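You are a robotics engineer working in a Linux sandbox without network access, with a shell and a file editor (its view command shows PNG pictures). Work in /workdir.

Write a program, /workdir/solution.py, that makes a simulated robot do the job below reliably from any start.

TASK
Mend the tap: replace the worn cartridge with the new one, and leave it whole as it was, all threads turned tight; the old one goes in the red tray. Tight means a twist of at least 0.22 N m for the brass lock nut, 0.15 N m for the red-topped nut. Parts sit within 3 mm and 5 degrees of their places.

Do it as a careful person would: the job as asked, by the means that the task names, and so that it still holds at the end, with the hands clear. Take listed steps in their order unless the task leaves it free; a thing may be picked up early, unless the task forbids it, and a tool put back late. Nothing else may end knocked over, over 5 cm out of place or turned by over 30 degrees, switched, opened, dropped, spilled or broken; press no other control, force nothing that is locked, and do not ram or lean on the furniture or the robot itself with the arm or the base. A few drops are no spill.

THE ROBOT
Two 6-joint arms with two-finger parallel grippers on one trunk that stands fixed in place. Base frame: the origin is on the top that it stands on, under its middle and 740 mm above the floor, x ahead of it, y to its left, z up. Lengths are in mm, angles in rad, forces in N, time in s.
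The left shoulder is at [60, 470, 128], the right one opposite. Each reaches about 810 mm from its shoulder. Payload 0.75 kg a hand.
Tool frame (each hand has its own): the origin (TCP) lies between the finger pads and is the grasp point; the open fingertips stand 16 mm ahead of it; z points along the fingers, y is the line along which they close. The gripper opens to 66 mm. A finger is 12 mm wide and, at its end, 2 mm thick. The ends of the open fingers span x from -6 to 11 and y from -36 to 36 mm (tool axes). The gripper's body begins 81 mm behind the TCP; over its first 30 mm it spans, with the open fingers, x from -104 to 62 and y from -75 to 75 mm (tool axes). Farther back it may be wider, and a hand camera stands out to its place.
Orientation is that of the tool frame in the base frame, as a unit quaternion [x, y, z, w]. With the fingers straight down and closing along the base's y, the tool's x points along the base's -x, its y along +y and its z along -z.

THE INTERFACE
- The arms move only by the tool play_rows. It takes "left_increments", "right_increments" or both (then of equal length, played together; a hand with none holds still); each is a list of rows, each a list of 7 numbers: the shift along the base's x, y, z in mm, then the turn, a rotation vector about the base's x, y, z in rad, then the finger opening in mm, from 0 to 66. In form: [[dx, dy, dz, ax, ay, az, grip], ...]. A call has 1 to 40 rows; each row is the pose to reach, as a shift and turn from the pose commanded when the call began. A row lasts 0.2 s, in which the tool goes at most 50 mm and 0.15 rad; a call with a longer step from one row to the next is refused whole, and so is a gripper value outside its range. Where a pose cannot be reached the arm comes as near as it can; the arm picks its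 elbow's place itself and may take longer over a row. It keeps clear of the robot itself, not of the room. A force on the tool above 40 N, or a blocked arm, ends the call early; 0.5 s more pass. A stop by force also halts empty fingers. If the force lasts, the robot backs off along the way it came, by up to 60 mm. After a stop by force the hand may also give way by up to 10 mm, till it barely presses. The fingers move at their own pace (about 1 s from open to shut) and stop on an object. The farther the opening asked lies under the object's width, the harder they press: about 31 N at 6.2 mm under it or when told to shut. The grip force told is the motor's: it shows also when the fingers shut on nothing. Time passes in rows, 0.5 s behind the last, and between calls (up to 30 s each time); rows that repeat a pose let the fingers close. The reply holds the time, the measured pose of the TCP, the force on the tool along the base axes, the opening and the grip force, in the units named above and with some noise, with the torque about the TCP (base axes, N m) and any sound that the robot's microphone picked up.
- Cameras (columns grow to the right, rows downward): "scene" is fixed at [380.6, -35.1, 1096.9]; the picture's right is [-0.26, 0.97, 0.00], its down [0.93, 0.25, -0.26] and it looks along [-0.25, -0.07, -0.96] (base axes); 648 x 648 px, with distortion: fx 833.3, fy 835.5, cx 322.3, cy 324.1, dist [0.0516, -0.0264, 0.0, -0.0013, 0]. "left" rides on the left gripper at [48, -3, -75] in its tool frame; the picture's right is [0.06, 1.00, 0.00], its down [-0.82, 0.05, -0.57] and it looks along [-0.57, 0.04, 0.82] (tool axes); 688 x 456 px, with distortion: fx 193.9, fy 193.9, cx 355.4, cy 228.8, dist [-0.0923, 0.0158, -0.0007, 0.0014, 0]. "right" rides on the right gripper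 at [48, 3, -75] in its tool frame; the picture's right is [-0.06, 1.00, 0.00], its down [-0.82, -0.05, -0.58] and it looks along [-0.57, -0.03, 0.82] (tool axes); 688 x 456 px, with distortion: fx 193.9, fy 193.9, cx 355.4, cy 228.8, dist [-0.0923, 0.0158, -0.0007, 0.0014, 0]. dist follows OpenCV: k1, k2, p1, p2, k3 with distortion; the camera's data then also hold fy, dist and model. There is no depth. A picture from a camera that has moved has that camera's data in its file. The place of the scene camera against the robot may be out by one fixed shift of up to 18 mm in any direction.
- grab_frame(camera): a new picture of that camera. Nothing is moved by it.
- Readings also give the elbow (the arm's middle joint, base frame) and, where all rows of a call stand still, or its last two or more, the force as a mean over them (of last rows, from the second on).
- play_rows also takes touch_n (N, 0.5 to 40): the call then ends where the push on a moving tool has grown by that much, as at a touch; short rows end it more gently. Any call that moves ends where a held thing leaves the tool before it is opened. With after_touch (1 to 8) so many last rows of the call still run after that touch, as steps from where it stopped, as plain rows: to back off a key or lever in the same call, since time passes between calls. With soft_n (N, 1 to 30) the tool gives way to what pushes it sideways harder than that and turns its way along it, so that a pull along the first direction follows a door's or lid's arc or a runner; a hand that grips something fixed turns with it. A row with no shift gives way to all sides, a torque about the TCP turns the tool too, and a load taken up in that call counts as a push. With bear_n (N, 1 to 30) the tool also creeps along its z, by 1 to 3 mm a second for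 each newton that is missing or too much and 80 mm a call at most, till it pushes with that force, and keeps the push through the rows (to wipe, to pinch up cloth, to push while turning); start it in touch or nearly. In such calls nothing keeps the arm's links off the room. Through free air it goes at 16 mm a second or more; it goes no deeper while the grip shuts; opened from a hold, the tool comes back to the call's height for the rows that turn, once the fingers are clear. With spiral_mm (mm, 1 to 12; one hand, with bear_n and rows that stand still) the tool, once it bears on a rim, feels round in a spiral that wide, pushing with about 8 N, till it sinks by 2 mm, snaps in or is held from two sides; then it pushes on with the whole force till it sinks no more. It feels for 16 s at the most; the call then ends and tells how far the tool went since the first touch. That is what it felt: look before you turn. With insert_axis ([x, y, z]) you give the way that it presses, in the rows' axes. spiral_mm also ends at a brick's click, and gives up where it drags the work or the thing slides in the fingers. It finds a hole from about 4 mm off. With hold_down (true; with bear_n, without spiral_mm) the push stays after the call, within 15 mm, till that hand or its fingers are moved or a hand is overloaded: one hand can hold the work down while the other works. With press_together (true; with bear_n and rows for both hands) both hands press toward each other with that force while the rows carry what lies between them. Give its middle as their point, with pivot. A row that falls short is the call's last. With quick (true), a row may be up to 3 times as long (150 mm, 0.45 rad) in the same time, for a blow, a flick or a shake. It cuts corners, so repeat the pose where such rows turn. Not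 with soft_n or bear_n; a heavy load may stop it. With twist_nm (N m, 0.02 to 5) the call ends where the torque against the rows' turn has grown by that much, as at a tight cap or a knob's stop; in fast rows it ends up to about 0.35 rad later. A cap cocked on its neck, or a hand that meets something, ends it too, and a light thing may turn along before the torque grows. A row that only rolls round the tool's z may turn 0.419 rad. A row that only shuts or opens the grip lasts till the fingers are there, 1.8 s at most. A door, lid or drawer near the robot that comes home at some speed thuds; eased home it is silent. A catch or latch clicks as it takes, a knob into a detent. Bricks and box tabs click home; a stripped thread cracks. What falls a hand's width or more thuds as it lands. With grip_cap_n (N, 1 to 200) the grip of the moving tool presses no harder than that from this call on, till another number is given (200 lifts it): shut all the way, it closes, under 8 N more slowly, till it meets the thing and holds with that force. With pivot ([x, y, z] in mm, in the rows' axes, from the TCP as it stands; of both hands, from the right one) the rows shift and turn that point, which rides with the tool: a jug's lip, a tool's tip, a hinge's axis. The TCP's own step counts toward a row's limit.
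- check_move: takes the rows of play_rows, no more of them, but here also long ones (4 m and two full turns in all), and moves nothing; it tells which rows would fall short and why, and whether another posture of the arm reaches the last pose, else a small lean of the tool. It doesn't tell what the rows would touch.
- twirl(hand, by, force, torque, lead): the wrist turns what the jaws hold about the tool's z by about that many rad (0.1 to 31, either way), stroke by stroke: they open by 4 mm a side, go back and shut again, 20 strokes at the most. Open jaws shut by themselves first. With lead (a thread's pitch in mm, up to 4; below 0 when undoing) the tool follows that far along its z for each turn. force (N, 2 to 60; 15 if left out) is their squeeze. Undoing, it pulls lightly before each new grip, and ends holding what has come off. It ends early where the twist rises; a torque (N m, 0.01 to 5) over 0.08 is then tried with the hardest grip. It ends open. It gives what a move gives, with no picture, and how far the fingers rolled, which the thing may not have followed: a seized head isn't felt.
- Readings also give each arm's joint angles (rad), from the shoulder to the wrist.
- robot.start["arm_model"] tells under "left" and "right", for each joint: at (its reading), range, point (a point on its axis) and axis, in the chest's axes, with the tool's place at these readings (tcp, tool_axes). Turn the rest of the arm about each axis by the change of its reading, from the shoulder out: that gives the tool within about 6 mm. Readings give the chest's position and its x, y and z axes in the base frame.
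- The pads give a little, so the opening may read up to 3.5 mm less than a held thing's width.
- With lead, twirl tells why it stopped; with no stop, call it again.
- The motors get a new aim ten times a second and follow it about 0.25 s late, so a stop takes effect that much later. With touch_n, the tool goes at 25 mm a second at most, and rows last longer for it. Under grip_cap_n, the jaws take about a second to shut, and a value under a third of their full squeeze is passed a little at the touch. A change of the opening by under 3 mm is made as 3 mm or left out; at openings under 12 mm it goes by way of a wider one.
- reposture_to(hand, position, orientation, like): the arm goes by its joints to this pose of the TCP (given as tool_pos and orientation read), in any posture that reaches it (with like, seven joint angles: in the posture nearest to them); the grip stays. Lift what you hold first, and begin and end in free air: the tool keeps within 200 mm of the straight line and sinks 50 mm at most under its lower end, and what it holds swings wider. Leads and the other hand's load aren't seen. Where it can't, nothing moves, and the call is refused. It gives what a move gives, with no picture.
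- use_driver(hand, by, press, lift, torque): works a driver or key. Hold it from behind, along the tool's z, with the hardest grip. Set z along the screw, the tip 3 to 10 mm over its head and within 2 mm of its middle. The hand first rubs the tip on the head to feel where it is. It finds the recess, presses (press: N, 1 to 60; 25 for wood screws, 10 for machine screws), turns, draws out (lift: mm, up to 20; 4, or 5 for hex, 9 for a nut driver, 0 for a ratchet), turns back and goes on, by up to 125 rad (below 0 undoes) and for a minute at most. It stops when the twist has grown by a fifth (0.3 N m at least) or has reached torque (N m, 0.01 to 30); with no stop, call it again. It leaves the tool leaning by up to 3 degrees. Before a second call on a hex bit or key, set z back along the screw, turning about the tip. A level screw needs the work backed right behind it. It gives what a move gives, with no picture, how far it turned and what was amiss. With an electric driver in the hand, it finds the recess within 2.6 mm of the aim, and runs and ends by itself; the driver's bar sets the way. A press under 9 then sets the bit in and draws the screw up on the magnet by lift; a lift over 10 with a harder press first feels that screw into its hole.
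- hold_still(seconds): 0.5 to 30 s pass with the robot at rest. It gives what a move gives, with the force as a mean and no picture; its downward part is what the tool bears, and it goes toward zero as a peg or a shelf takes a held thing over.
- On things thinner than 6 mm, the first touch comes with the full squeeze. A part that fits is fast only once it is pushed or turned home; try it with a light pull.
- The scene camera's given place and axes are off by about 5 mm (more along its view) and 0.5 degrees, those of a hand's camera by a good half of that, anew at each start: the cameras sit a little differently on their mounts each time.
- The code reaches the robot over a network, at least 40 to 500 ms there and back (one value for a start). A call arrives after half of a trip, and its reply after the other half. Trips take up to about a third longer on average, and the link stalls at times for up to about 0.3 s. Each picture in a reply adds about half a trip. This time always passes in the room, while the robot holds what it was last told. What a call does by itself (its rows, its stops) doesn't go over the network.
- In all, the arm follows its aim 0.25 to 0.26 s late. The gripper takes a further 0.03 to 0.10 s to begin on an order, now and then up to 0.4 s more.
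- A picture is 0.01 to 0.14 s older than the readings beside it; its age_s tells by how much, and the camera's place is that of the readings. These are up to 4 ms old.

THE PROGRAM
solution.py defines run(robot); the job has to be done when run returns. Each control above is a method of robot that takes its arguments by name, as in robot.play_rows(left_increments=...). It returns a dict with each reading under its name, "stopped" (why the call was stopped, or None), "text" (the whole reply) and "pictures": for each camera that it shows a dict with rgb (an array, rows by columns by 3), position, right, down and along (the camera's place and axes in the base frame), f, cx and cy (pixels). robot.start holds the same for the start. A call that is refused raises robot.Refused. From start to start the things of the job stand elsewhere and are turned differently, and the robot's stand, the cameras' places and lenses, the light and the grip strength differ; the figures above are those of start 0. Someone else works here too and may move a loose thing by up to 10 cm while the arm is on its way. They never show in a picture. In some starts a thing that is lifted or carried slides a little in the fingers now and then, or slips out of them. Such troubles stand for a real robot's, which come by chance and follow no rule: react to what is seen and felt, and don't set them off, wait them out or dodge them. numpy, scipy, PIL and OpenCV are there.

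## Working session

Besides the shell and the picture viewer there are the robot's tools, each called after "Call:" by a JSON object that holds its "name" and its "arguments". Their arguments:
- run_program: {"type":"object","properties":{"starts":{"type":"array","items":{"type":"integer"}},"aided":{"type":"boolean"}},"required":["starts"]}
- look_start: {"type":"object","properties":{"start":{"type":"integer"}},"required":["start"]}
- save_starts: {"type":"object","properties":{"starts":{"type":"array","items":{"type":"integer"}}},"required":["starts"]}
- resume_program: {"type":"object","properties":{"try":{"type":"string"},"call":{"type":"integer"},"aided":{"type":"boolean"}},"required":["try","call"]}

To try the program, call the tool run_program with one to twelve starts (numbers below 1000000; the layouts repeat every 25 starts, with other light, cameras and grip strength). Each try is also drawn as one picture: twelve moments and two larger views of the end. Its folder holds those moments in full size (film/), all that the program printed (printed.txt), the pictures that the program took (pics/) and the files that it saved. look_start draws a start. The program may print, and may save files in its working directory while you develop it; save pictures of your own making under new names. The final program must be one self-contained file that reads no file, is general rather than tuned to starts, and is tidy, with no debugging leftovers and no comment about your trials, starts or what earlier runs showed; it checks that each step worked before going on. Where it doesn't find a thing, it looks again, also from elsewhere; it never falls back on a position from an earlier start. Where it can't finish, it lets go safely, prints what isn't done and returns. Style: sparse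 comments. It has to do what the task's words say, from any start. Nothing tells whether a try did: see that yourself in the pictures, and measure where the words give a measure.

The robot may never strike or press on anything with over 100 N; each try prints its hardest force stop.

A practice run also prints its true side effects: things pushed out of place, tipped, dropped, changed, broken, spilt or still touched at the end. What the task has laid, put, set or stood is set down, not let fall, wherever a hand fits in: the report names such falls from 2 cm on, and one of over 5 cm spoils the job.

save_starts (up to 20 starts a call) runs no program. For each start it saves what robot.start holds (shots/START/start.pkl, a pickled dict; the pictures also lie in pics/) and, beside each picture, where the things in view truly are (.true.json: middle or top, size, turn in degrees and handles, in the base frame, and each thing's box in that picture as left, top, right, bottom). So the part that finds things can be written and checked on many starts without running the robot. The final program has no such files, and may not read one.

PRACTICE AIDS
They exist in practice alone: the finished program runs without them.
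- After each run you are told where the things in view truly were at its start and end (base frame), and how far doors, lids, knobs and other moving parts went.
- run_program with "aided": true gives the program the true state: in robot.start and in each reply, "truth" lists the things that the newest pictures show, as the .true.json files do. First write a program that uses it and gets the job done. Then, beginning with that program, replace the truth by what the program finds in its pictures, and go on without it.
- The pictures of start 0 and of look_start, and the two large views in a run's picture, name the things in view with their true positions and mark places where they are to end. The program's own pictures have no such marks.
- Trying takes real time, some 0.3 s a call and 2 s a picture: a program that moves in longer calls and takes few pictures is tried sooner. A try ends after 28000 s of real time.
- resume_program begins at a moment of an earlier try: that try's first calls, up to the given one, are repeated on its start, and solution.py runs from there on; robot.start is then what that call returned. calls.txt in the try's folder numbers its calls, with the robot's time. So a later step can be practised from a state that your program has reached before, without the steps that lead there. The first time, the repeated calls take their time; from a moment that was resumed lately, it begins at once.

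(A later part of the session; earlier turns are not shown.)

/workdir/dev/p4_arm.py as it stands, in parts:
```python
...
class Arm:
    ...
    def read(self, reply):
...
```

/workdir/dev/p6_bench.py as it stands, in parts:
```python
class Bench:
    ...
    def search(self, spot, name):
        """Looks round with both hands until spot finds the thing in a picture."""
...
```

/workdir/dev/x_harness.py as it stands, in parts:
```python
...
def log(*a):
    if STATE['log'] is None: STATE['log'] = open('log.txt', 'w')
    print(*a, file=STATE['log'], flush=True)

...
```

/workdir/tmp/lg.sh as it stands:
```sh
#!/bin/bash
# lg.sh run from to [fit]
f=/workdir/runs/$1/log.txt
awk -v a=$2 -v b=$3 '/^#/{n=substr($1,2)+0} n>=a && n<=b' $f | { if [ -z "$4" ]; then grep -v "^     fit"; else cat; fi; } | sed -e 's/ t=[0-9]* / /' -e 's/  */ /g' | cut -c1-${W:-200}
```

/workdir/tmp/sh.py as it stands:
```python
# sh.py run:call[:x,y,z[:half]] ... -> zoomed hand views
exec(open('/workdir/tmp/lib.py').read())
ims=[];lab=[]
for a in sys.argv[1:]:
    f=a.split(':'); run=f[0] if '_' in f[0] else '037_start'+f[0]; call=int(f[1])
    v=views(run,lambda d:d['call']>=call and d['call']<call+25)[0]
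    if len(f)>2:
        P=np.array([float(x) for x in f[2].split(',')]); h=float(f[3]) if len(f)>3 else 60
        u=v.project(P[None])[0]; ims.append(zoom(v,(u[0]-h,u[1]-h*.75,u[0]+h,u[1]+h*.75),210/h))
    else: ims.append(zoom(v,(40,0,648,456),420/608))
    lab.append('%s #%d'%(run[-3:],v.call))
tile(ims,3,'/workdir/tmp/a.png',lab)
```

```bash
cd /workdir; cat runs/051_start238/printed.txt | head -30 | cut -c1-220; W=210 tmp/lg.sh 051_start238 478 510
```

```text
the red-topped nut slipped in the fingers
the cross handle slipped in the fingers
the lock nut slipped in the fingers
  #298 move<travel<put_on stopped in row 5 (left hand): the held thing left the tool; the commanded pose is now the measured one 
the lock nut slipped in the fingers
the dome cover slipped in the fingers
the red-topped nut is not where it was
  #497 move<close_in<pick  ['left hand out of reach, approached as far as the arm can: row 2 (row 2: the arm would meet']
the left arm fell short of its aim
  #511 move<travel<close_in  ['left hand out of reach, approached as far as the arm can: row 3 (row 3: the arm would meet']
the left arm fell short of its aim
  #526 move<close_in<pick  ['left hand out of reach, approached as far as the arm can: row 2 (row 2: the arm would meet']
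the left arm fell short of its aim
  #527 slack<release<recover  ['left hand out of reach, approached as far as the arm can: row 1 (row 1: the arm would meet']
the red-topped nut is not where it was
  #550 move<close_in<pick stopped in row 7 (left hand): the force on the tool passed its limit at 51 N (the readings are from after the stop); the commanded pose is now the measured one 
the left arm was stopped: stopped in row 7 (left hand): the force on the tool passed its limit at 51 N (the readings are from after the stop); the commanded pose is now the measured one
  #564 move<close_in<pick stopped in row 7 (left hand): the force on the tool passed its limit at 56 N (the readings are from after the stop); the commanded pose is now the measured one 
the left arm was stopped: stopped in row 7 (left hand): the force on the tool passed its limit at 56 N (the readings are from after the stop); the commanded pose is now the measured one
  #580 move<close_in<pick  ['left hand out of reach, approached as far as the arm can: row 2 (row 2: the arm would meet']
the left arm fell short of its aim
  #583 move<rise<recover  ['left hand out of reach, approached as far as the arm can: row 1 (row 1: the arm would meet']
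the left arm fell short of its aim
  #584 slack<release<recover  ['left hand out of reach, approached as far as the arm can: row 1 (row 1: the arm would meet']
  #586 move<rise<recover  ['left hand out of reach, approached as far as the arm can: row 1 (row 1: the arm would meet']
the left arm fell short of its aim
  #589 move<rise<recover  ['left hand out of reach, approached as far as the arm can: row 1 (row 1: the arm would meet']
the left arm fell short of its aim
  #592 move<rise<recover  ['left hand out of reach, approached as far as the arm can: row 1 (row 1: the arm would meet']
the left arm fell short of its aim
#478 l fingers<release<fit p=[ 1.5 -0.2 150.8] tilt=[-0.1 -0.5] yaw=0.77 open=49.3 gf=0 F=[-0. 1.2 -0.4] Mz=0.00 dev=[ 0 -3 0 0 0 3] 
#479 l move<fit<first_lost p=[ 1.8 -0.7 191.2] tilt=[ 0. -0.3] yaw=0.77 open=49.3 gf=0 F=[ 0.5 0.2 -4.7] Mz=-0.12 dev=[ 1 -14 -7 1 0 2] 
#480 LOOK fit cross handle fit<first_lost<carry_out [('new cartr', [115.0, 50.0, 120.0], 159.0, 0), ('cross han', [115.0, 50.0, 138.0], -1.0, 0), ('gold dome', [115.0, 50.0, 99.0], 86.0, 0), ('worn cart', [198.
 on tap cross handle [ -0.2 0. 124.1] yaw -0.02 share 0.74 like 1.01
==== 9 fit red-topped nut
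#481 l move<travel<close_in p=[ 1.9 -0.4 206.3] tilt=[-0.1 0.2] yaw=0.77 open=49.3 gf=0 F=[-0.8 8.2 -3.5] Mz=0.01 dev=[ 1 5 -7 0 -2 1] 
#482 l move<travel<close_in p=[-65.2 -17.9 206.1] tilt=[ 0. -0.2] yaw=-0.30 open=39.1 gf=0 F=[ 0.5 8. -2.4] Mz=0.11 dev=[ 4 8 -9 0 2 -6] 
#483 l move<travel<close_in p=[-68.1 -18.6 122.6] tilt=[-0. 0.1] yaw=-0.31 open=39.1 gf=0 F=[ 0.8 -0.8 3.2] Mz=0.02 dev=[ 3 6 9 0 -3 -2] 
#484 LOOK fit red-topped nut close_in<pick<fetch [('new cartr', [115.0, 50.0, 120.0], 159.0, 0), ('cross han', [115.0, 50.0, 138.0], -1.0, 0), ('gold dome', [115.0, 50.0, 99.0], 86.0, 0), ('worn cart', [198.0, 
 see red-topped nut 0.42
 see red-topped nut 0.42
#485 l slack<release<recover p=[-67.9 -17.7 122.6] tilt=[0. 0.3] yaw=-0.31 open=39.1 gf=0 F=[ 0. 5.3 -2.1] Mz=-0.06 dev=[ 0 -2 -2 0 -4 0] 
#486 l fingers<release<recover p=[-68.2 -18. 122.7] tilt=[0. 0.3] yaw=-0.31 open=47.3 gf=0 F=[ 0.6 2.7 -1.8] Mz=0.01 dev=[ 0 -3 0 0 -5 0] 
#487 l move<rise<recover p=[-68.3 -17.6 194. ] tilt=[0.1 0.6] yaw=-0.31 open=47.3 gf=0 F=[ 0.2 -0.9 -5. ] Mz=0.04 dev=[ 0 -15 -9 1 -1 -1] 
#488 l move<travel<look_from p=[ 0.8 0.3 192.7] tilt=[0.1 0.1] yaw=0.00 open=66.0 gf=0 F=[ 1.2 -12. 2.6] Mz=-0.06 dev=[ -2 -12 3 1 2 4] 
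#489 LOOK fit red-topped nut look_from<recover<carry_out [('new cartr', [115.0, 50.0, 120.0], 159.0, 0), ('cross han', [115.0, 50.0, 138.0], -1.0, 0), ('gold dome', [115.0, 50.0, 99.0], 86.0, 0), ('worn cart', 
 on tap red-topped nut [ -1.9 -0.2 151.2] yaw 0.00 share 0.49 like 0.01
#490 l move<travel<look_from p=[ 2.3 0.5 202. ] tilt=[-0.1 0. ] yaw=0.00 open=66.0 gf=0 F=[-1.3 1.8 -4.4] Mz=0.09 dev=[ -4 -10 -5 0 -2 -3] 
#491 l move<travel<look_from p=[-68.6 -17.9 201. ] tilt=[-0. -0.6] yaw=-0.20 open=66.0 gf=0 F=[ 0.7 9.8 -3.8] Mz=0.08 dev=[ 3 10 -11 -1 6 -4] 
#492 LOOK fit red-topped nut look_from<recover<carry_out [('new cartr', [115.0, 50.0, 120.0], 159.0, 0), ('cross han', [115.0, 50.0, 138.0], -1.0, 0), ('gold dome', [115.0, 50.0, 99.0], 86.0, 0), ('worn cart', 
 see red-topped nut 0.82 [-65.4 -18. -0. ] tilt 0.00 turn -0.00
#493 l move<travel<close_in p=[ 22.1 -18.3 201.6] tilt=[0.2 0.1] yaw=-1.10 open=39.1 gf=0 F=[-2.7 9.8 -3.3] Mz=0.11 dev=[-9 6 -5 1 0 -5] 
#494 l move<travel<close_in p=[-66.8 -19.1 201.4] tilt=[ 0.1 -0.3] yaw=-2.00 open=39.1 gf=0 F=[ 0.5 8.7 -3.4] Mz=0.08 dev=[ 1 6 -7 1 1 -6] 
#495 l move<travel<close_in p=[-66.5 -18.5 123. ] tilt=[-0.2 -0.3] yaw=-2.00 open=39.1 gf=0 F=[-1.2 -1. 3.3] Mz=0.12 dev=[-7 9 7 -1 0 -5] 
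#496 LOOK fit red-topped nut close_in<pick<fetch [('new cartr', [115.0, 50.0, 120.0], 159.0, 0), ('cross han', [115.0, 50.0, 138.0], -1.0, 0), ('gold dome', [115.0, 50.0, 99.0], 86.0, 0), ('tap leafl', [-201.0,
 see red-topped nut 0.64 [-65.1 -17.8 -0. ] tilt 0.00 turn -0.00
#497 l move<close_in<pick p=[-66.4 -17.9 91.8] tilt=[-0.2 -0.3] yaw=-2.00 open=39.1 gf=0 F=[ 0.2 -1. 3.2] Mz=-0.01 dev=[ 2 8 6 0 -1 1] ["left hand out of reach, approached as far as the arm can: row 2 (row 2: t
#498 l slack<release<recover p=[-65.9 -17.6 91.4] tilt=[-0.1 -0.2] yaw=-2.00 open=39.1 gf=0 F=[ 0.3 2.3 -0.9] Mz=-0.07 dev=[ 0 -3 -2 2 0 0] 
#499 l fingers<release<recover p=[-67. -17.7 91.5] tilt=[-0.1 -0.2] yaw=-2.00 open=46.9 gf=0 F=[-1. 2.9 -1.3] Mz=0.07 dev=[-2 -3 -1 2 0 -3] 
#500 l move<rise<recover p=[-66.5 -18.2 194.1] tilt=[0. 0.3] yaw=-2.00 open=46.9 gf=0 F=[-0.5 -0.7 -4.7] Mz=-0.09 dev=[ -2 -17 -4 2 -4 4] 
#501 l move<travel<look_from p=[-65.3 -18.6 210.6] tilt=[0.1 0.1] yaw=-1.99 open=46.9 gf=0 F=[-0.6 0.2 -4. ] Mz=-0.05 dev=[ -2 -13 -5 2 -2 2] 
#502 l move<travel<look_from p=[ 58. -9.2 210.1] tilt=[ 0. -0.2] yaw=-1.00 open=66.0 gf=0 F=[-2.7 8.4 -3.2] Mz=-0.10 dev=[-3 7 -8 1 3 6] 
#503 l move<travel<look_from p=[ 0.3 -0.3 209.3] tilt=[ 0.2 -0.1] yaw=0.01 open=66.0 gf=0 F=[ 2.3 -11.7 2.8] Mz=-0.11 dev=[ 5 -13 5 1 0 3] 
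#504 l move<travel<look_from p=[ 1.3 0.9 194.6] tilt=[-0.1 0.2] yaw=0.00 open=66.0 gf=0 F=[-0.7 -2.2 3.6] Mz=0.11 dev=[-4 7 6 1 -2 -5] 
#505 LOOK fit red-topped nut look_from<recover<carry_out [('new cartr', [115.0, 50.0, 120.0], 159.0, 0), ('cross han', [115.0, 50.0, 138.0], -2.0, 0), ('gold dome', [115.0, 50.0, 99.0], 86.0, 0), ('worn cart', 
 on tap red-topped nut [ -1.8 -0.1 151. ] yaw 0.00 share 0.49 like 0.01
#506 l move<travel<look_from p=[ 1.7 -0. 201.1] tilt=[0.1 0.1] yaw=0.00 open=66.0 gf=0 F=[-0.6 1. -4.2] Mz=0.12 dev=[ -3 -12 -4 0 -1 -5] 
#507 l move<travel<look_from p=[-66.5 -18.1 200.2] tilt=[-0.2 -0.1] yaw=-0.30 open=66.0 gf=0 F=[ 0.5 10.7 -4.1] Mz=0.08 dev=[ 4 8 -10 -1 3 -5] 
#508 LOOK fit red-topped nut look_from<recover<carry_out [('new cartr', [115.0, 50.0, 120.0], 159.0, 0), ('cross han', [115.0, 50.0, 138.0], -2.0, 0), ('gold dome', [115.0, 50.0, 99.0], 86.0, 0), ('worn cart', 
 see red-topped nut 0.82 [-65.6 -18.2 -0. ] tilt 0.00 turn -0.00
#509 l move<travel<close_in p=[-67.6 -18.3 230.9] tilt=[-0.1 -0.3] yaw=-0.30 open=66.0 gf=0 F=[ 1.1 11. -5. ] Mz=-0.06 dev=[ 4 8 -9 -2 4 4] 
#510 l move<travel<close_in p=[-65.6 -19.1 230.7] tilt=[ 0.1 -0.2] yaw=-2.50 open=39.1 gf=0 F=[-0.5 8. -3.2] Mz=0.11 dev=[-6 6 -5 1 2 -5] 
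```

```bash
cd /workdir; W=250 tmp/lg.sh 051_start240 186 196; sed -n 186,196p runs/051_start240/calls.txt | cut -c1-300
```

```text
#186 LOOK strip dome cover look_from<search<recover [('new cartr', [45.0, -225.0, 44.0], 125.0, 0), ('cross han', [56.0, -140.0, 14.0], 72.0, 0), ('brass loc', [115.0, 0.0, 95.0], 90.0, 0), ('gold dome', [121.0, -11.0, 141.0], 87.0, 32), ('worn cart'
 see dome cover 0.42
==== 3 strip lock nut
#187 l move<travel<park p=[ 87.4 1.9 258.9] tilt=[ 0.1 -0.2] yaw=-1.20 open=65.9 gf=0 F=[-5.1 15.7 -8.2] Mz=0.08 dev=[ -3 12 -13 1 5 -3] 
#188 l move<travel<park p=[185.5 439.5 260.1] tilt=[0.2 0.1] yaw=0.00 open=65.9 gf=0 F=[-5.7 -0.2 -5.6] Mz=0.10 dev=[ -9 5 -7 1 -1 -11] 
#189 r move<travel<take_off p=[ 0. -0.4 263.3] tilt=[-0.1 0.1] yaw=-0.01 open=63.1 gf=0 F=[ -1.5 -16. -9. ] Mz=0.11 dev=[ 5 7 -5 -1 -1 3] 
#190 r move<travel<take_off p=[ -1. 0.6 168. ] tilt=[0.7 2.9] yaw=0.00 open=64.4 gf=5 F=[ 0. 0.5 38.1] Mz=-0.12 dev=[ 0 83 55 3 -27 -5] 
#191 r slack<release<recover p=[ -1. 0.6 168. ] tilt=[0.7 2.9] yaw=0.00 open=64.4 gf=5 F=[ 0. 0.5 38.1] Mz=-0.12 dev=[ 0 110 69 1 -20 -4] 
#192 r slack<release<recover p=[ -1. 0.6 168. ] tilt=[0.7 2.9] yaw=0.00 open=64.4 gf=5 F=[ 0. 0.5 38.1] Mz=-0.12 dev=[ 0 110 69 1 -20 -4] 
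#193 r slack<release<recover p=[ -1. 0.6 168. ] tilt=[0.7 2.9] yaw=0.00 open=64.4 gf=5 F=[ 0. 0.5 38.1] Mz=-0.12 dev=[ 0 110 69 1 -20 -4] 
#194 r slack<release<recover p=[ -1. 0.6 168. ] tilt=[0.7 2.9] yaw=0.00 open=64.4 gf=5 F=[ 0. 0.5 38.1] Mz=-0.12 dev=[ 0 110 69 1 -20 -4] 
#195 r slack<release<recover p=[ -1. 0.6 168. ] tilt=[0.7 2.9] yaw=0.00 open=64.4 gf=5 F=[ 0. 0.5 38.1] Mz=-0.12 dev=[ 0 110 69 1 -20 -4] 
#196 r slack<release<recover p=[ -1. 0.6 168. ] tilt=[0.7 2.9] yaw=0.00 open=64.4 gf=5 F=[ 0. 0.5 38.1] Mz=-0.12 dev=[ 0 110 69 1 -20 -4] 
186 404.7 s grab_frame
187 407.2 s play_rows
188 412.6 s play_rows
189 418.4 s play_rows
190 420.9 s play_rows
```

```bash
cd /workdir; python3 tmp/sh.py 051_start240:152:0,0,130:60 051_start240:155:0,0,130:60 051_start238:484:-65,-18,0:60 051_start238:496:-65,-18,0:60 2>&1 | tail -3
```

```text
(no output)
```

View /workdir/tmp/a.png

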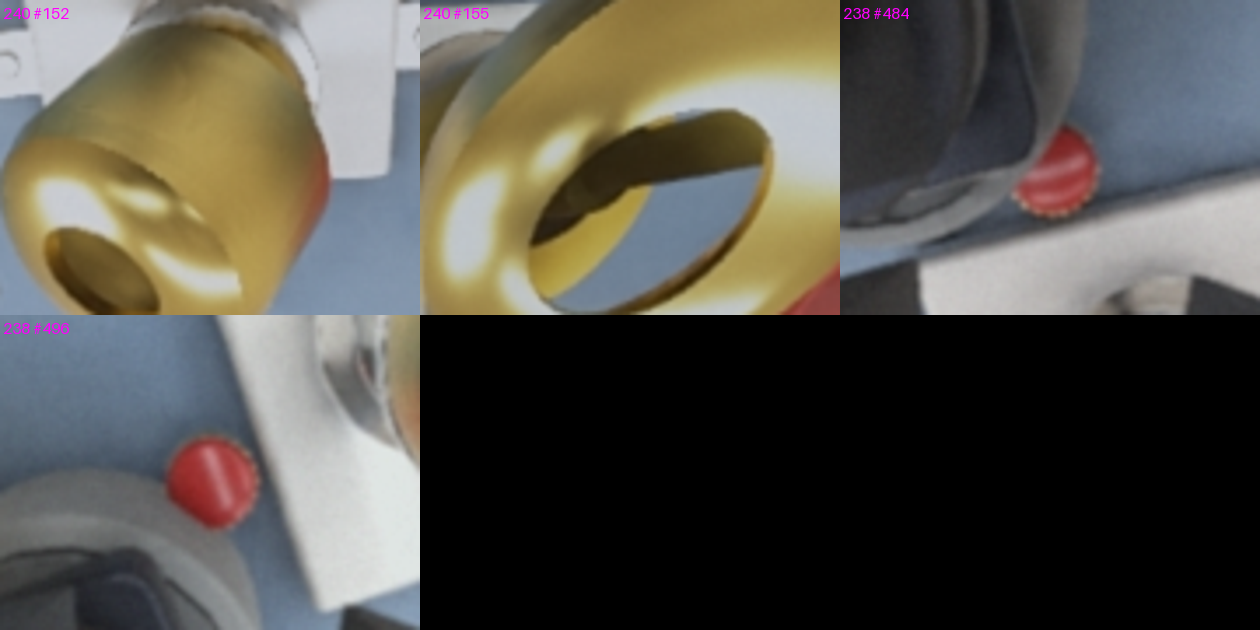

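```bash
cd /workdir; cat runs/051_start237/printed.txt | head -14 | cut -c1-200; W=330 tmp/lg.sh 051_start237 310 350 | grep -v "move<"
```

```text
the red-topped nut slipped in the fingers
the dome cover slipped in the fingers
the lock nut slipped in the fingers
the new cartridge slipped in the fingers
SKIPPED fit new cartridge Trouble('the new cartridge was not found')
  #361 move<travel<put_on injected slip ['heard: thud, thud']
the lock nut slipped in the fingers
the lock nut is not where it was
the lock nut is not where it was
SKIPPED fit lock nut Trouble('the lock nut was not found')
the fingers did not close on the dome cover
the dome cover does not sit well in the fingers
the dome cover does not sit well in the fingers
the dome cover does not sit well in the fingers
#312 r slack<save_caught<recover p=[ 1.7 0.1 155.2] tilt=[-0. 0.2] yaw=-0.01 open=0.0 gf=26 F=[-0.3 -1.7 -0.6] Mz=0.10 dev=[ 0 -1 -2 0 2 0] 
#313 r fingers<save_caught<recover p=[ 1.6 0.1 155.2] tilt=[-0. 0.2] yaw=-0.01 open=0.0 gf=26 F=[ 0.8 1.3 -0.6] Mz=0.04 dev=[ 0 -1 -2 0 2 0] 
#314 r slack<release<recover p=[ 1.6 0.1 155.3] tilt=[-0. 0.2] yaw=-0.01 open=0.0 gf=26 F=[0.4 1. 0.2] Mz=0.05 dev=[ 0 -2 -1 0 0 0] 
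#315 r fingers<release<recover p=[ 1.6 0.2 155.4] tilt=[-0. 0.2] yaw=-0.01 open=47.1 gf=0 F=[ 0.2 -0.9 -0.5] Mz=0.05 dev=[ 0 -3 0 0 -1 0] 
#318 LOOK fit new cartridge look_from<recover<carry_out [('new cartr', [90.0, -37.0, 102.0], 50.0, 93), ('cross han', [73.0, -203.0, 14.0], 135.0, 0), ('brass loc', [172.0, -200.0, 15.0], -105.0, 0), ('gold dome', [-26.0, -231.0, 20.0], 107.0, 0), ('worn cart', [91.0, 181.0, 48.0], 49.0, 0), ('red tray', [91.0, 180.0, 15.0], 95.
 on tap new cartridge [ 0.4 -0.5 79.8] yaw -0.00 share 0.27 like 0.10
 cocked new cartridge [ 8.1 -1.3 90.6] [-0.72 0.23 0.65] 0.35
#321 LOOK fit new cartridge look_from<recover<carry_out [('new cartr', [90.0, -37.0, 102.0], 50.0, 93), ('cross han', [73.0, -203.0, 14.0], 135.0, 0), ('brass loc', [172.0, -200.0, 15.0], -105.0, 0), ('gold dome', [-26.0, -231.0, 20.0], 107.0, 0), ('worn cart', [91.0, 181.0, 48.0], 49.0, 0), ('red tray', [91.0, 180.0, 15.0], 95.
 see new cartridge 0.42
#324 LOOK fit new cartridge look_from<search<recover [('new cartr', [90.0, -37.0, 102.0], 50.0, 93), ('cross han', [73.0, -203.0, 14.0], 135.0, 0), ('brass loc', [172.0, -200.0, 15.0], -105.0, 0), ('gold dome', [-26.0, -231.0, 20.0], 107.0, 0), ('worn cart', [91.0, 181.0, 48.0], 49.0, 0), ('red tray', [91.0, 180.0, 15.0], 95.0, 
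 see new cartridge 0.42
#326 LOOK fit new cartridge look_from<search<recover [('new cartr', [90.0, -37.0, 102.0], 50.0, 93), ('cross han', [73.0, -203.0, 14.0], 135.0, 0), ('brass loc', [172.0, -200.0, 15.0], -105.0, 0), ('gold dome', [-26.0, -231.0, 20.0], 107.0, 0), ('worn cart', [91.0, 181.0, 48.0], 49.0, 0), ('tap leafl', [-241.0, 45.0, 133.0], 99.
 see new cartridge 0.42
#328 LOOK fit new cartridge look_from<search<recover [('new cartr', [90.0, -37.0, 102.0], 50.0, 93), ('cross han', [73.0, -203.0, 14.0], 135.0, 0), ('brass loc', [172.0, -200.0, 15.0], -105.0, 0), ('gold dome', [-26.0, -231.0, 20.0], 107.0, 0), ('worn cart', [91.0, 181.0, 48.0], 49.0, 0), ('red tray', [91.0, 180.0, 15.0], 95.0, 
 see new cartridge 0.42
#331 LOOK fit new cartridge look_from<search<recover [('new cartr', [90.0, -37.0, 102.0], 50.0, 93), ('cross han', [73.0, -203.0, 14.0], 135.0, 0), ('brass loc', [172.0, -200.0, 15.0], -105.0, 0), ('gold dome', [-26.0, -231.0, 20.0], 107.0, 0), ('worn cart', [91.0, 181.0, 48.0], 49.0, 0), ('red tray', [91.0, 180.0, 15.0], 95.0, 
 see new cartridge 0.42
#333 LOOK fit new cartridge look_from<search<recover [('new cartr', [90.0, -37.0, 102.0], 50.0, 93), ('cross han', [73.0, -203.0, 14.0], 135.0, 0), ('brass loc', [172.0, -200.0, 15.0], -105.0, 0), ('gold dome', [-26.0, -231.0, 20.0], 107.0, 0), ('worn cart', [91.0, 181.0, 48.0], 49.0, 0), ('tap leafl', [-241.0, 45.0, 133.0], 99.
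 see new cartridge 0.42
#335 LOOK fit new cartridge look_from<search<recover [('new cartr', [90.0, -37.0, 102.0], 50.0, 93), ('cross han', [73.0, -203.0, 14.0], 135.0, 0), ('gold dome', [-26.0, -231.0, 20.0], 107.0, 0), ('worn cart', [91.0, 181.0, 48.0], 49.0, 0), ('red tray', [91.0, 180.0, 15.0], 95.0, 0)]
 see new cartridge 0.42
#340 LOOK fit new cartridge look_from<search<recover [('new cartr', [90.0, -37.0, 102.0], 50.0, 93), ('cross han', [73.0, -203.0, 14.0], 135.0, 0), ('brass loc', [172.0, -200.0, 15.0], -105.0, 0), ('gold dome', [-26.0, -231.0, 20.0], 107.0, 0), ('worn cart', [91.0, 181.0, 48.0], 49.0, 0), ('red tray', [91.0, 180.0, 15.0], 95.0, 
 see new cartridge 0.42
#342 LOOK fit new cartridge look_from<search<recover [('new cartr', [90.0, -37.0, 102.0], 50.0, 93), ('cross han', [73.0, -203.0, 14.0], 135.0, 0), ('brass loc', [172.0, -200.0, 15.0], -105.0, 0), ('gold dome', [-26.0, -231.0, 20.0], 107.0, 0), ('worn cart', [91.0, 181.0, 48.0], 49.0, 0), ('red tray', [91.0, 180.0, 15.0], 95.0, 
 see new cartridge 0.42
#344 LOOK fit new cartridge look_from<search<recover [('new cartr', [90.0, -37.0, 102.0], 50.0, 93), ('cross han', [73.0, -203.0, 14.0], 135.0, 0), ('brass loc', [172.0, -200.0, 15.0], -105.0, 0), ('gold dome', [-26.0, -231.0, 20.0], 107.0, 0), ('worn cart', [91.0, 181.0, 48.0], 49.0, 0), ('red tray', [91.0, 180.0, 15.0], 95.0, 
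 see new cartridge 0.42
#346 LOOK fit new cartridge look_from<search<recover [('new cartr', [90.0, -37.0, 102.0], 50.0, 93), ('cross han', [73.0, -203.0, 14.0], 135.0, 0), ('brass loc', [172.0, -200.0, 15.0], -105.0, 0), ('gold dome', [-26.0, -231.0, 20.0], 107.0, 0), ('worn cart', [91.0, 181.0, 48.0], 49.0, 0), ('red tray', [91.0, 180.0, 15.0], 95.0, 
 see new cartridge 0.42
#348 LOOK fit new cartridge look_from<search<recover [('new cartr', [90.0, -37.0, 102.0], 50.0, 93), ('cross han', [73.0, -203.0, 14.0], 135.0, 0), ('gold dome', [-26.0, -231.0, 20.0], 107.0, 0), ('worn cart', [91.0, 181.0, 48.0], 49.0, 0), ('red tray', [91.0, 180.0, 15.0], 95.0, 0), ('tap leafl', [-241.0, 45.0, 133.0], 99.0, 0)
 see new cartridge 0.42
#350 LOOK fit new cartridge look_from<search<recover [('new cartr', [90.0, -37.0, 102.0], 50.0, 93), ('cross han', [73.0, -203.0, 14.0], 135.0, 0), ('brass loc', [172.0, -200.0, 15.0], -105.0, 0), ('gold dome', [-26.0, -231.0, 20.0], 107.0, 0), ('red tray', [91.0, 180.0, 15.0], 95.0, 0), ('tap leafl', [-241.0, 45.0, 133.0], 99.0
 see new cartridge 0.42
==== 6 fit lock nut
```

```bash
cd /workdir; cat runs/051_start242/printed.txt | head -14 | cut -c1-200; W=330 tmp/lg.sh 051_start242 119 158 | grep -v "move<"; cat dev/p3c_search.py dev/p2_cam.py
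```

```text
the red-topped nut slipped in the fingers
the cross handle slipped in the fingers
SKIPPED strip cross handle Trouble('the cross handle was not found')
the lock nut slipped in the fingers
the worn cartridge slipped in the fingers
the new cartridge slipped in the fingers
5 fit new cartridge      from call 352  t=671 real=568 at=[ 0.4 -0.9 75.8] axis=[0. 0.]
6 fit lock nut           from call 404  t=804 real=678 at=[-0.1  0.3 81. ] axis=[-0.6 -0.4]
7 fit dome cover         from call 495  t=857 real=726 at=[-1.2 -0.1 81.7] axis=[-1.4 -0.4]
8 fit cross handle       from call 534  t=963 real=826 at=[ -0.2  -1.2 124.4] axis=[-0.  -0.6]
9 fit red-topped nut     from call 597  t=1083 real=956 at=[ -0.1  -0.2 152.6] axis=[-0.2 -0.1]
end at call 682
#119 r comes_loose<take_off<fetch p=[ 0.7 -0.9 158.1] tilt=[0.1 0. ] yaw=-0.78 open=33.2 gf=33 F=[ 0.6 1. -6.7] Mz=0.02 dev=[ -4 -12 -14 3 4 -4] 
#121 r slack<release<recover p=[ -2.4 -1.8 210.4] tilt=[0.3 1.3] yaw=-0.78 open=0.0 gf=24 F=[-0.3 -3.3 -2.2] Mz=-0.03 dev=[-1 -4 1 1 -5 -1] 
#122 r fingers<release<recover p=[ -2.2 -2.3 210.7] tilt=[0.3 1.1] yaw=-0.78 open=49.3 gf=0 F=[-0.5 -6.2 -3.3] Mz=0.03 dev=[ 0 -4 2 1 -8 0] 
#126 LOOK strip cross handle look_from<recover<carry_out [('new cartr', [213.0, -162.0, 44.0], 76.0, 0), ('cross han', [109.0, -104.0, 171.0], 97.0, 35), ('gold dome', [115.0, -100.0, 99.0], 90.0, 0), ('worn cart', [115.0, -100.0, 120.0], 90.0, 0), ('red tray', [92.0, 149.0, 15.0], 78.0, 0), ('tap leafl', [-249.0, -226.0, 133.0]
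 on tap cross handle [ 1. -1.7 127.2] yaw -0.03 share 0.35 like 0.72
#129 LOOK strip cross handle look_from<recover<carry_out [('new cartr', [213.0, -162.0, 44.0], 76.0, 0), ('cross han', [109.0, -104.0, 171.0], 97.0, 35), ('gold dome', [115.0, -100.0, 99.0], 90.0, 0), ('worn cart', [115.0, -100.0, 120.0], 90.0, 0), ('red tray', [92.0, 149.0, 15.0], 78.0, 0), ('tap leafl', [-249.0, -226.0, 133.0]
 see cross handle 0.42
#132 LOOK strip cross handle look_from<search<recover [('new cartr', [213.0, -162.0, 44.0], 76.0, 0), ('cross han', [109.0, -104.0, 171.0], 97.0, 35), ('brass loc', [115.0, -100.0, 95.0], 90.0, 0), ('gold dome', [115.0, -100.0, 99.0], 90.0, 0), ('worn cart', [115.0, -100.0, 120.0], 90.0, 0), ('red tray', [92.0, 149.0, 15.0], 78.
 see cross handle 0.42
#134 LOOK strip cross handle look_from<search<recover [('new cartr', [213.0, -162.0, 44.0], 76.0, 0), ('cross han', [109.0, -104.0, 171.0], 97.0, 35), ('brass loc', [115.0, -100.0, 95.0], 90.0, 0), ('gold dome', [115.0, -100.0, 99.0], 90.0, 0), ('worn cart', [115.0, -100.0, 120.0], 90.0, 0), ('tap leafl', [-249.0, -226.0, 133.0]
 see cross handle 0.42
#136 LOOK strip cross handle look_from<search<recover [('new cartr', [213.0, -162.0, 44.0], 76.0, 0), ('cross han', [109.0, -104.0, 171.0], 97.0, 35), ('gold dome', [115.0, -100.0, 99.0], 90.0, 0), ('worn cart', [115.0, -100.0, 120.0], 90.0, 0), ('red tray', [92.0, 149.0, 15.0], 78.0, 0)]
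 see cross handle 0.42
#138 LOOK strip cross handle look_from<search<recover [('new cartr', [213.0, -162.0, 44.0], 76.0, 0), ('cross han', [109.0, -104.0, 171.0], 97.0, 35), ('gold dome', [115.0, -100.0, 99.0], 90.0, 0), ('worn cart', [115.0, -100.0, 120.0], 90.0, 0), ('red tray', [92.0, 149.0, 15.0], 78.0, 0)]
 see cross handle 0.42
#140 LOOK strip cross handle look_from<search<recover [('new cartr', [213.0, -162.0, 44.0], 76.0, 0), ('cross han', [109.0, -104.0, 171.0], 97.0, 35), ('gold dome', [115.0, -100.0, 99.0], 90.0, 0), ('worn cart', [115.0, -100.0, 120.0], 90.0, 0), ('tap leafl', [-249.0, -226.0, 133.0], 78.0, 0), ('red tray', [92.0, 149.0, 15.0], 7
 see cross handle 0.42
#142 LOOK strip cross handle look_from<search<recover [('new cartr', [213.0, -162.0, 44.0], 76.0, 0), ('cross han', [109.0, -104.0, 171.0], 97.0, 35), ('gold dome', [115.0, -100.0, 99.0], 90.0, 0), ('worn cart', [115.0, -100.0, 120.0], 90.0, 0), ('red tray', [92.0, 149.0, 15.0], 78.0, 0)]
 see cross handle 0.42
#147 LOOK strip cross handle look_from<search<recover [('new cartr', [213.0, -162.0, 44.0], 76.0, 0), ('cross han', [109.0, -104.0, 171.0], 97.0, 35), ('brass loc', [115.0, -100.0, 95.0], 90.0, 0), ('gold dome', [115.0, -100.0, 99.0], 90.0, 0), ('worn cart', [115.0, -100.0, 120.0], 90.0, 0), ('red tray', [92.0, 149.0, 15.0], 78.
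 see cross handle 0.42
#149 LOOK strip cross handle look_from<search<recover [('new cartr', [213.0, -162.0, 44.0], 76.0, 0), ('cross han', [109.0, -104.0, 171.0], 97.0, 35), ('gold dome', [115.0, -100.0, 99.0], 90.0, 0), ('worn cart', [115.0, -100.0, 120.0], 90.0, 0), ('red tray', [92.0, 149.0, 15.0], 78.0, 0)]
 see cross handle 0.42
#151 LOOK strip cross handle look_from<search<recover [('new cartr', [213.0, -162.0, 44.0], 76.0, 0), ('cross han', [109.0, -104.0, 171.0], 97.0, 35), ('gold dome', [115.0, -100.0, 99.0], 90.0, 0), ('worn cart', [115.0, -100.0, 120.0], 90.0, 0), ('red tray', [92.0, 149.0, 15.0], 78.0, 0)]
 see cross handle 0.42
#153 LOOK strip cross handle look_from<search<recover [('new cartr', [213.0, -162.0, 44.0], 76.0, 0), ('cross han', [109.0, -104.0, 171.0], 97.0, 35), ('gold dome', [115.0, -100.0, 99.0], 90.0, 0), ('worn cart', [115.0, -100.0, 120.0], 90.0, 0), ('red tray', [92.0, 149.0, 15.0], 78.0, 0)]
 see cross handle 0.42
#156 LOOK strip cross handle look_from<search<recover [('new cartr', [213.0, -162.0, 44.0], 76.0, 0), ('cross han', [109.0, -104.0, 171.0], 97.0, 35), ('gold dome', [115.0, -100.0, 99.0], 90.0, 0), ('worn cart', [115.0, -100.0, 120.0], 90.0, 0), ('red tray', [92.0, 149.0, 15.0], 78.0, 0)]
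 see cross handle 0.42
#158 LOOK strip cross handle look_from<search<recover [('new cartr', [213.0, -162.0, 44.0], 76.0, 0), ('cross han', [109.0, -104.0, 171.0], 97.0, 35), ('gold dome', [115.0, -100.0, 99.0], 90.0, 0), ('worn cart', [115.0, -100.0, 120.0], 90.0, 0), ('red tray', [92.0, 149.0, 15.0], 78.0, 0)]
 see cross handle 0.42
==== 2 strip dome cover


def lattice(middle, half, step):
    """A square of level points round middle."""
    g = np.arange(-half, half + 1e-6, step)
    return np.stack(np.meshgrid(g, g, [0.0], indexing='ij'), -1)[:, :, 0] + middle


def corners(x, y, z):
    return np.array([[a * x, b * y, z] for a in (1, -1) for b in (1, -1)], float)


def likeness(view, marks, places, R):
    """How well the coloured marks of a thing standing at each place agree with the picture, from 0 to 1."""
    shares = [view.shows(colour, places[:, None] + P @ R.T).mean(1) for colour, P in marks]
    return np.prod(np.array(shares) + 0.01, 0) ** (1 / len(marks))


def turns_in(period, step=0.2):
    count = int(round(period / step)) if period else 1
    return (np.arange(count) - count // 2) * (period or 0) / count


def guesses(view, marks, places, period=None, step=0.2, apart=25.0, most=3, bias=0.0):
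    """The likeliest places and turns for a thing with these marks, best first, each with its likeness."""
    places, turns = places.reshape(-1, 3), turns_in(period, step)
    colour, P = marks[0]
    places = places[view.shows(colour, places[:, None] + P[::3]).mean(1) > 0.3]
    scores = np.array([likeness(view, marks, places, rz(turn)) * (1 - bias * abs(turn)) for turn in turns])
    found = []
    while len(found) < most and scores.size and scores.max() > 0.3:
        k, best = np.unravel_index(scores.argmax(), scores.shape)
        near = np.linalg.norm(places - places[best], axis=1) < apart
        weight = np.maximum(scores - 0.93 * scores.max(), 0) * near
        weight /= weight.sum()
        turn = turns[k] + weight.sum(1) @ np.clip(wrap(turns - turns[k], period or 1), -0.3, 0.3)
        found.append((weight.sum(0) @ places, turn, scores.max()))
        scores[:, near] = 0
    return found


TAP_MARKS = [
    ('brass', ring(19, 103, 12)[0]),
    ('white', np.vstack([corners(44, 59, 13.5), corners(44, 35, 13.5), corners(22, 59, 13.5)])),
    ('table', np.vstack([corners(59, 58, 4), corners(59, 35, 4), corners(44, 74, 4), corners(25, 74, 4)])),
    ('thing', np.vstack([corners(44, 59, 13.5), [[0, -76, 2], [0, 76, 2]]])),
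    ('thing', np.array([[65, 0, 50], [80, 0, 52], [95, 0, 52], [108, 0, 47], [115, 0, 35.0]]))]
RED_MARK = ('red', ring(5, 166, 6)[0])


def spot_tap(view, middle, half, marks=()):
    """The tap's place and turn in the view's frame, or None."""
    found = guesses(view, [*marks, *TAP_MARKS], lattice(middle, half, 4), 2 * np.pi, 0.13, 60, 1, 0.06)
    return found[0][:2] if found and found[0][2] > 0.65 else None


class View:
    """One picture with its lens and the camera pose that goes with it."""

    def __init__(self, pic):
        self.develop(np.asarray(pic['rgb']).astype(np.float32))
        u, _, vt = np.linalg.svd(np.array([pic['right'], pic['down'], pic['along']], float).T)
        self.pose = np.array(pic['position'], float), u @ vt
        self.f = np.array([pic['f'], pic.get('fy', pic['f'])], float)
        self.c = np.array([pic['cx'], pic['cy']], float)
        self.dist = np.array(pic.get('dist', np.zeros(5)), float)

    def develop(self, rgb):
        """Takes out the camera's brightness and colour cast, with the blue table top as the reference."""
        some = rgb[::4, ::4].reshape(-1, 3)
        some = some[(abs(blueness(some) - 0.17) < 0.11) & (some[:, 1] > 80)]
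        self.rgb = rgb * (TABLE / np.median(some, 0)).astype(np.float32) if len(some) > 200 else rgb
        self.tint = cv2.GaussianBlur(self.rgb @ np.float32([[0.2, 0.9, 0], [0.2, -0.9, 1], [0.2, 0, -1]]), (0, 0), 0.5)
        slope = (cv2.Sobel(self.tint, -1, 1, 0) + 1j * cv2.Sobel(self.tint, -1, 0, 1)) / 8
        self.grain = ndi.gaussian_filter((slope ** 2).sum(2) / ((abs(slope) ** 2).sum(2) + 25), 0.8)
        r, g, b = np.moveaxis(cv2.GaussianBlur(self.rgb, (0, 0), 0.7) + 1, -1, 0)
        red = (r > 1.75 * g) & (r > 1.6 * b) & (r > 50)
        table = (abs(np.log(r / g) + 0.16) < 0.09) & (abs(np.log(b / g) - 0.15) < 0.08) & (g > 55)
        white = (abs(np.log(r / b)) < 0.17) & (g > 140)
        self.colours = {
            'red': red,
            'brass': (b < 0.8 * g) & (r > 0.95 * g) & (r > 40) & ~red,
            'blue': (r < 0.55 * b) & (g < 0.72 * b) & (b > 55),
            'white': white,
            'table': table,
            'thing': ~table & (g > 75),
            'other': ~table,
            'pale': table | white,
            'ground': table | white | red}

    def project(self, P, pose=None):
        p, R = pose or self.pose
        X = (np.asarray(P, float) - p) @ R
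        n = np.clip(X[..., :2] / np.maximum(X[..., 2:], 1e-3), -3, 3)
        x, y = n[..., 0], n[..., 1]
        k1, k2, p1, p2, k3 = self.dist
        r2 = np.minimum(x * x + y * y, 1.5 * ((self.c / self.f) ** 2).sum())
        g = 1 + r2 * (k1 + r2 * (k2 + r2 * k3))
        bent = [x * g + 2 * p1 * x * y + p2 * (r2 + 2 * x * x), y * g + p1 * (r2 + 2 * y * y) + 2 * p2 * x * y]
        return np.stack(bent, -1) * self.f + self.c

    def inside(self, uv, margin=0):
        rows, cols = self.rgb.shape[:2]
        return (uv[..., 0] >= margin) & (uv[..., 0] < cols - margin) & (uv[..., 1] >= margin) & (uv[..., 1] < rows - margin)

    def sample(self, uv, img=None):
        img = self.rgb if img is None else img
        if img.ndim == 3:
            return np.stack([self.sample(uv, img[..., k]) for k in range(3)], -1)
        return ndi.map_coordinates(img, [uv[..., 1], uv[..., 0]], order=1, mode='nearest')

    def shows(self, colour, P):
        """Which of these points look that colour."""
        uv = np.rint(self.project(P)).astype(int)
        inside = self.inside(uv)
        return inside & self.colours[colour][uv[..., 1] * inside, uv[..., 0] * inside]
```

```bash
cd /workdir; cat > tmp/nat.py <<'E'
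import glob,re,os
rows=[]
tot=0
for d in sorted(glob.glob('runs/*_start*')):
    f=d+'/log.txt'
    if not os.path.exists(f): continue
    L=open(f).read().split('\n')
    step=None
    for i,l in enumerate(L):
        if l.startswith('===='): step=l[5:]
        if 'held thing left' in l:
            m=re.match(r'#(\d+) t=\d+ (\w) (\S+)\s+p=\[([^\]]*)\].*open=(\S+)',l)
            prev=[x for x in L[:i] if x.startswith('#') and ' p=' in x][-1]
            mp=re.search(r'p=\[([^\]]*)\]',prev)
            print(d[5:],step,'#'+m[1],m[3][:24],'from',[round(float(x)) for x in mp[1].split()],'at',[round(float(x)) for x in m[4].split()],'open',m[5])
E
python3 tmp/nat.py
```

```text
029_start19 4 scrap worn cartridge #242 move<take_off<fetch from [-1, 1, 122] at [-1, -1, 142] open 20.7
029_start2 9 fit red-topped nut #607 screw_on<fit<carry_out from [-9, -5, 172] at [-18, -6, 170] open 0.0
029_start5 9 fit red-topped nut #559 screw_on<fit<carry_out from [-8, -5, 172] at [-18, -4, 170] open 0.0
030_start13 1 strip cross handle #126 move<travel<set_down from [-70, 171, 173] at [-70, 171, 79] open 0.0
030_start3 1 strip cross handle #121 move<travel<set_down from [100, -120, 171] at [103, -120, 44] open 0.0
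031_start15 3 strip lock nut #243 roll<unscrew<take_off from [0, 0, 109] at [-34, -2, 109] open 0.0
031_start4 4 scrap worn cartridge #336 move<travel<look_from from [-139, 128, 39] at [-138, 127, 172] open 0.0
031_start7 4 scrap worn cartridge #317 move<travel<take_off from [1, -16, 108] at [2, -15, 189] open 0.0
032_start100 3 strip lock nut #199 move<take_off<fetch from [0, -1, 117] at [0, 0, 189] open 0.0
032_start100 3 strip lock nut #249 roll<unscrew<take_off from [0, 0, 109] at [-30, -20, 111] open 0.0
032_start100 6 fit lock nut #397 move<travel<put_on from [-180, -80, 25] at [-180, -79, 166] open 0.0
032_start109 3 strip lock nut #206 move<travel<set_aside from [-31, -221, 205] at [-29, -220, 47] open 0.0
032_start112 6 fit lock nut #285 move<travel<put_on from [130, -130, 28] at [129, -129, 196] open 0.0
035_start127 5 fit new cartridge #280 move<travel<put_on from [60, -119, 37] at [60, -119, 139] open 0.0
035_start130 4 scrap worn cartridge #221 move<take_off<fetch from [-1, -2, 121] at [1, -2, 143] open 0.0
035_start146 6 fit lock nut #310 move<travel<put_on from [-190, -102, 26] at [-190, -103, 173] open 0.0
035_start146 6 fit lock nut #332 move<rise<pick from [-211, -174, 17] at [-174, -182, 69] open 0.0
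037_start206 6 fit lock nut #376 move<rise<pick from [84, 16, 18] at [105, -1, 61] open 21.0
037_start206 8 fit cross handle #599 move<travel<put_on from [112, 104, 27] at [112, 104, 201] open 0.0
037_start219 4 scrap worn cartridge #544 move<rise<pick from [113, 72, 37] at [130, 85, 63] open 0.0
037_start220 1 strip cross handle #262 move<rise<pick from [-200, 150, 22] at [-200, 150, 150] open 0.0
037_start220 2 strip dome cover #282 move<take_off<fetch from [-1, 0, 116] at [-1, 0, 157] open 6.6
041_start220 1 strip cross handle #230 move<rise<pick from [133, 97, 28] at [134, 97, 152] open 0.0
041_start220 1 strip cross handle #252 move<rise<pick from [100, 70, 24] at [114, 109, 78] open 0.0
049_start304 6 fit lock nut #317 move<travel<put_on from [90, -121, 27] at [91, -121, 135] open 0.0
049_start309 5 fit new cartridge #265 move<travel<put_on from [59, -192, 36] at [60, -193, 147] open 0.0
049_start309 5 fit new cartridge #319 move<travel<put_on from [-209, -210, 36] at [-209, -211, 137] open 0.0
051_start238 6 fit lock nut #298 move<travel<put_on from [-131, 212, 27] at [-131, 210, 139] open 0.0
051_start241 8 fit cross handle #650 move<travel<put_on from [-62, -142, 26] at [-66, -143, 157] open 0.0
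051_start244 2 strip dome cover #133 move<take_off<fetch from [1, -1, 115] at [0, -1, 206] open 0.0
051_start244 4 scrap worn cartridge #282 move<rise<save_cocked from [-7, 2, 114] at [-8, 2, 185] open 0.0
051_start248 1 strip cross handle #115 move<take_off<fetch from [0, 0, 157] at [0, 1, 200] open 0.0
051_start249 0 strip red-topped nut #149 move<travel<look_from from [-104, -16, 240] at [-104, -15, 175] open 0.0
```

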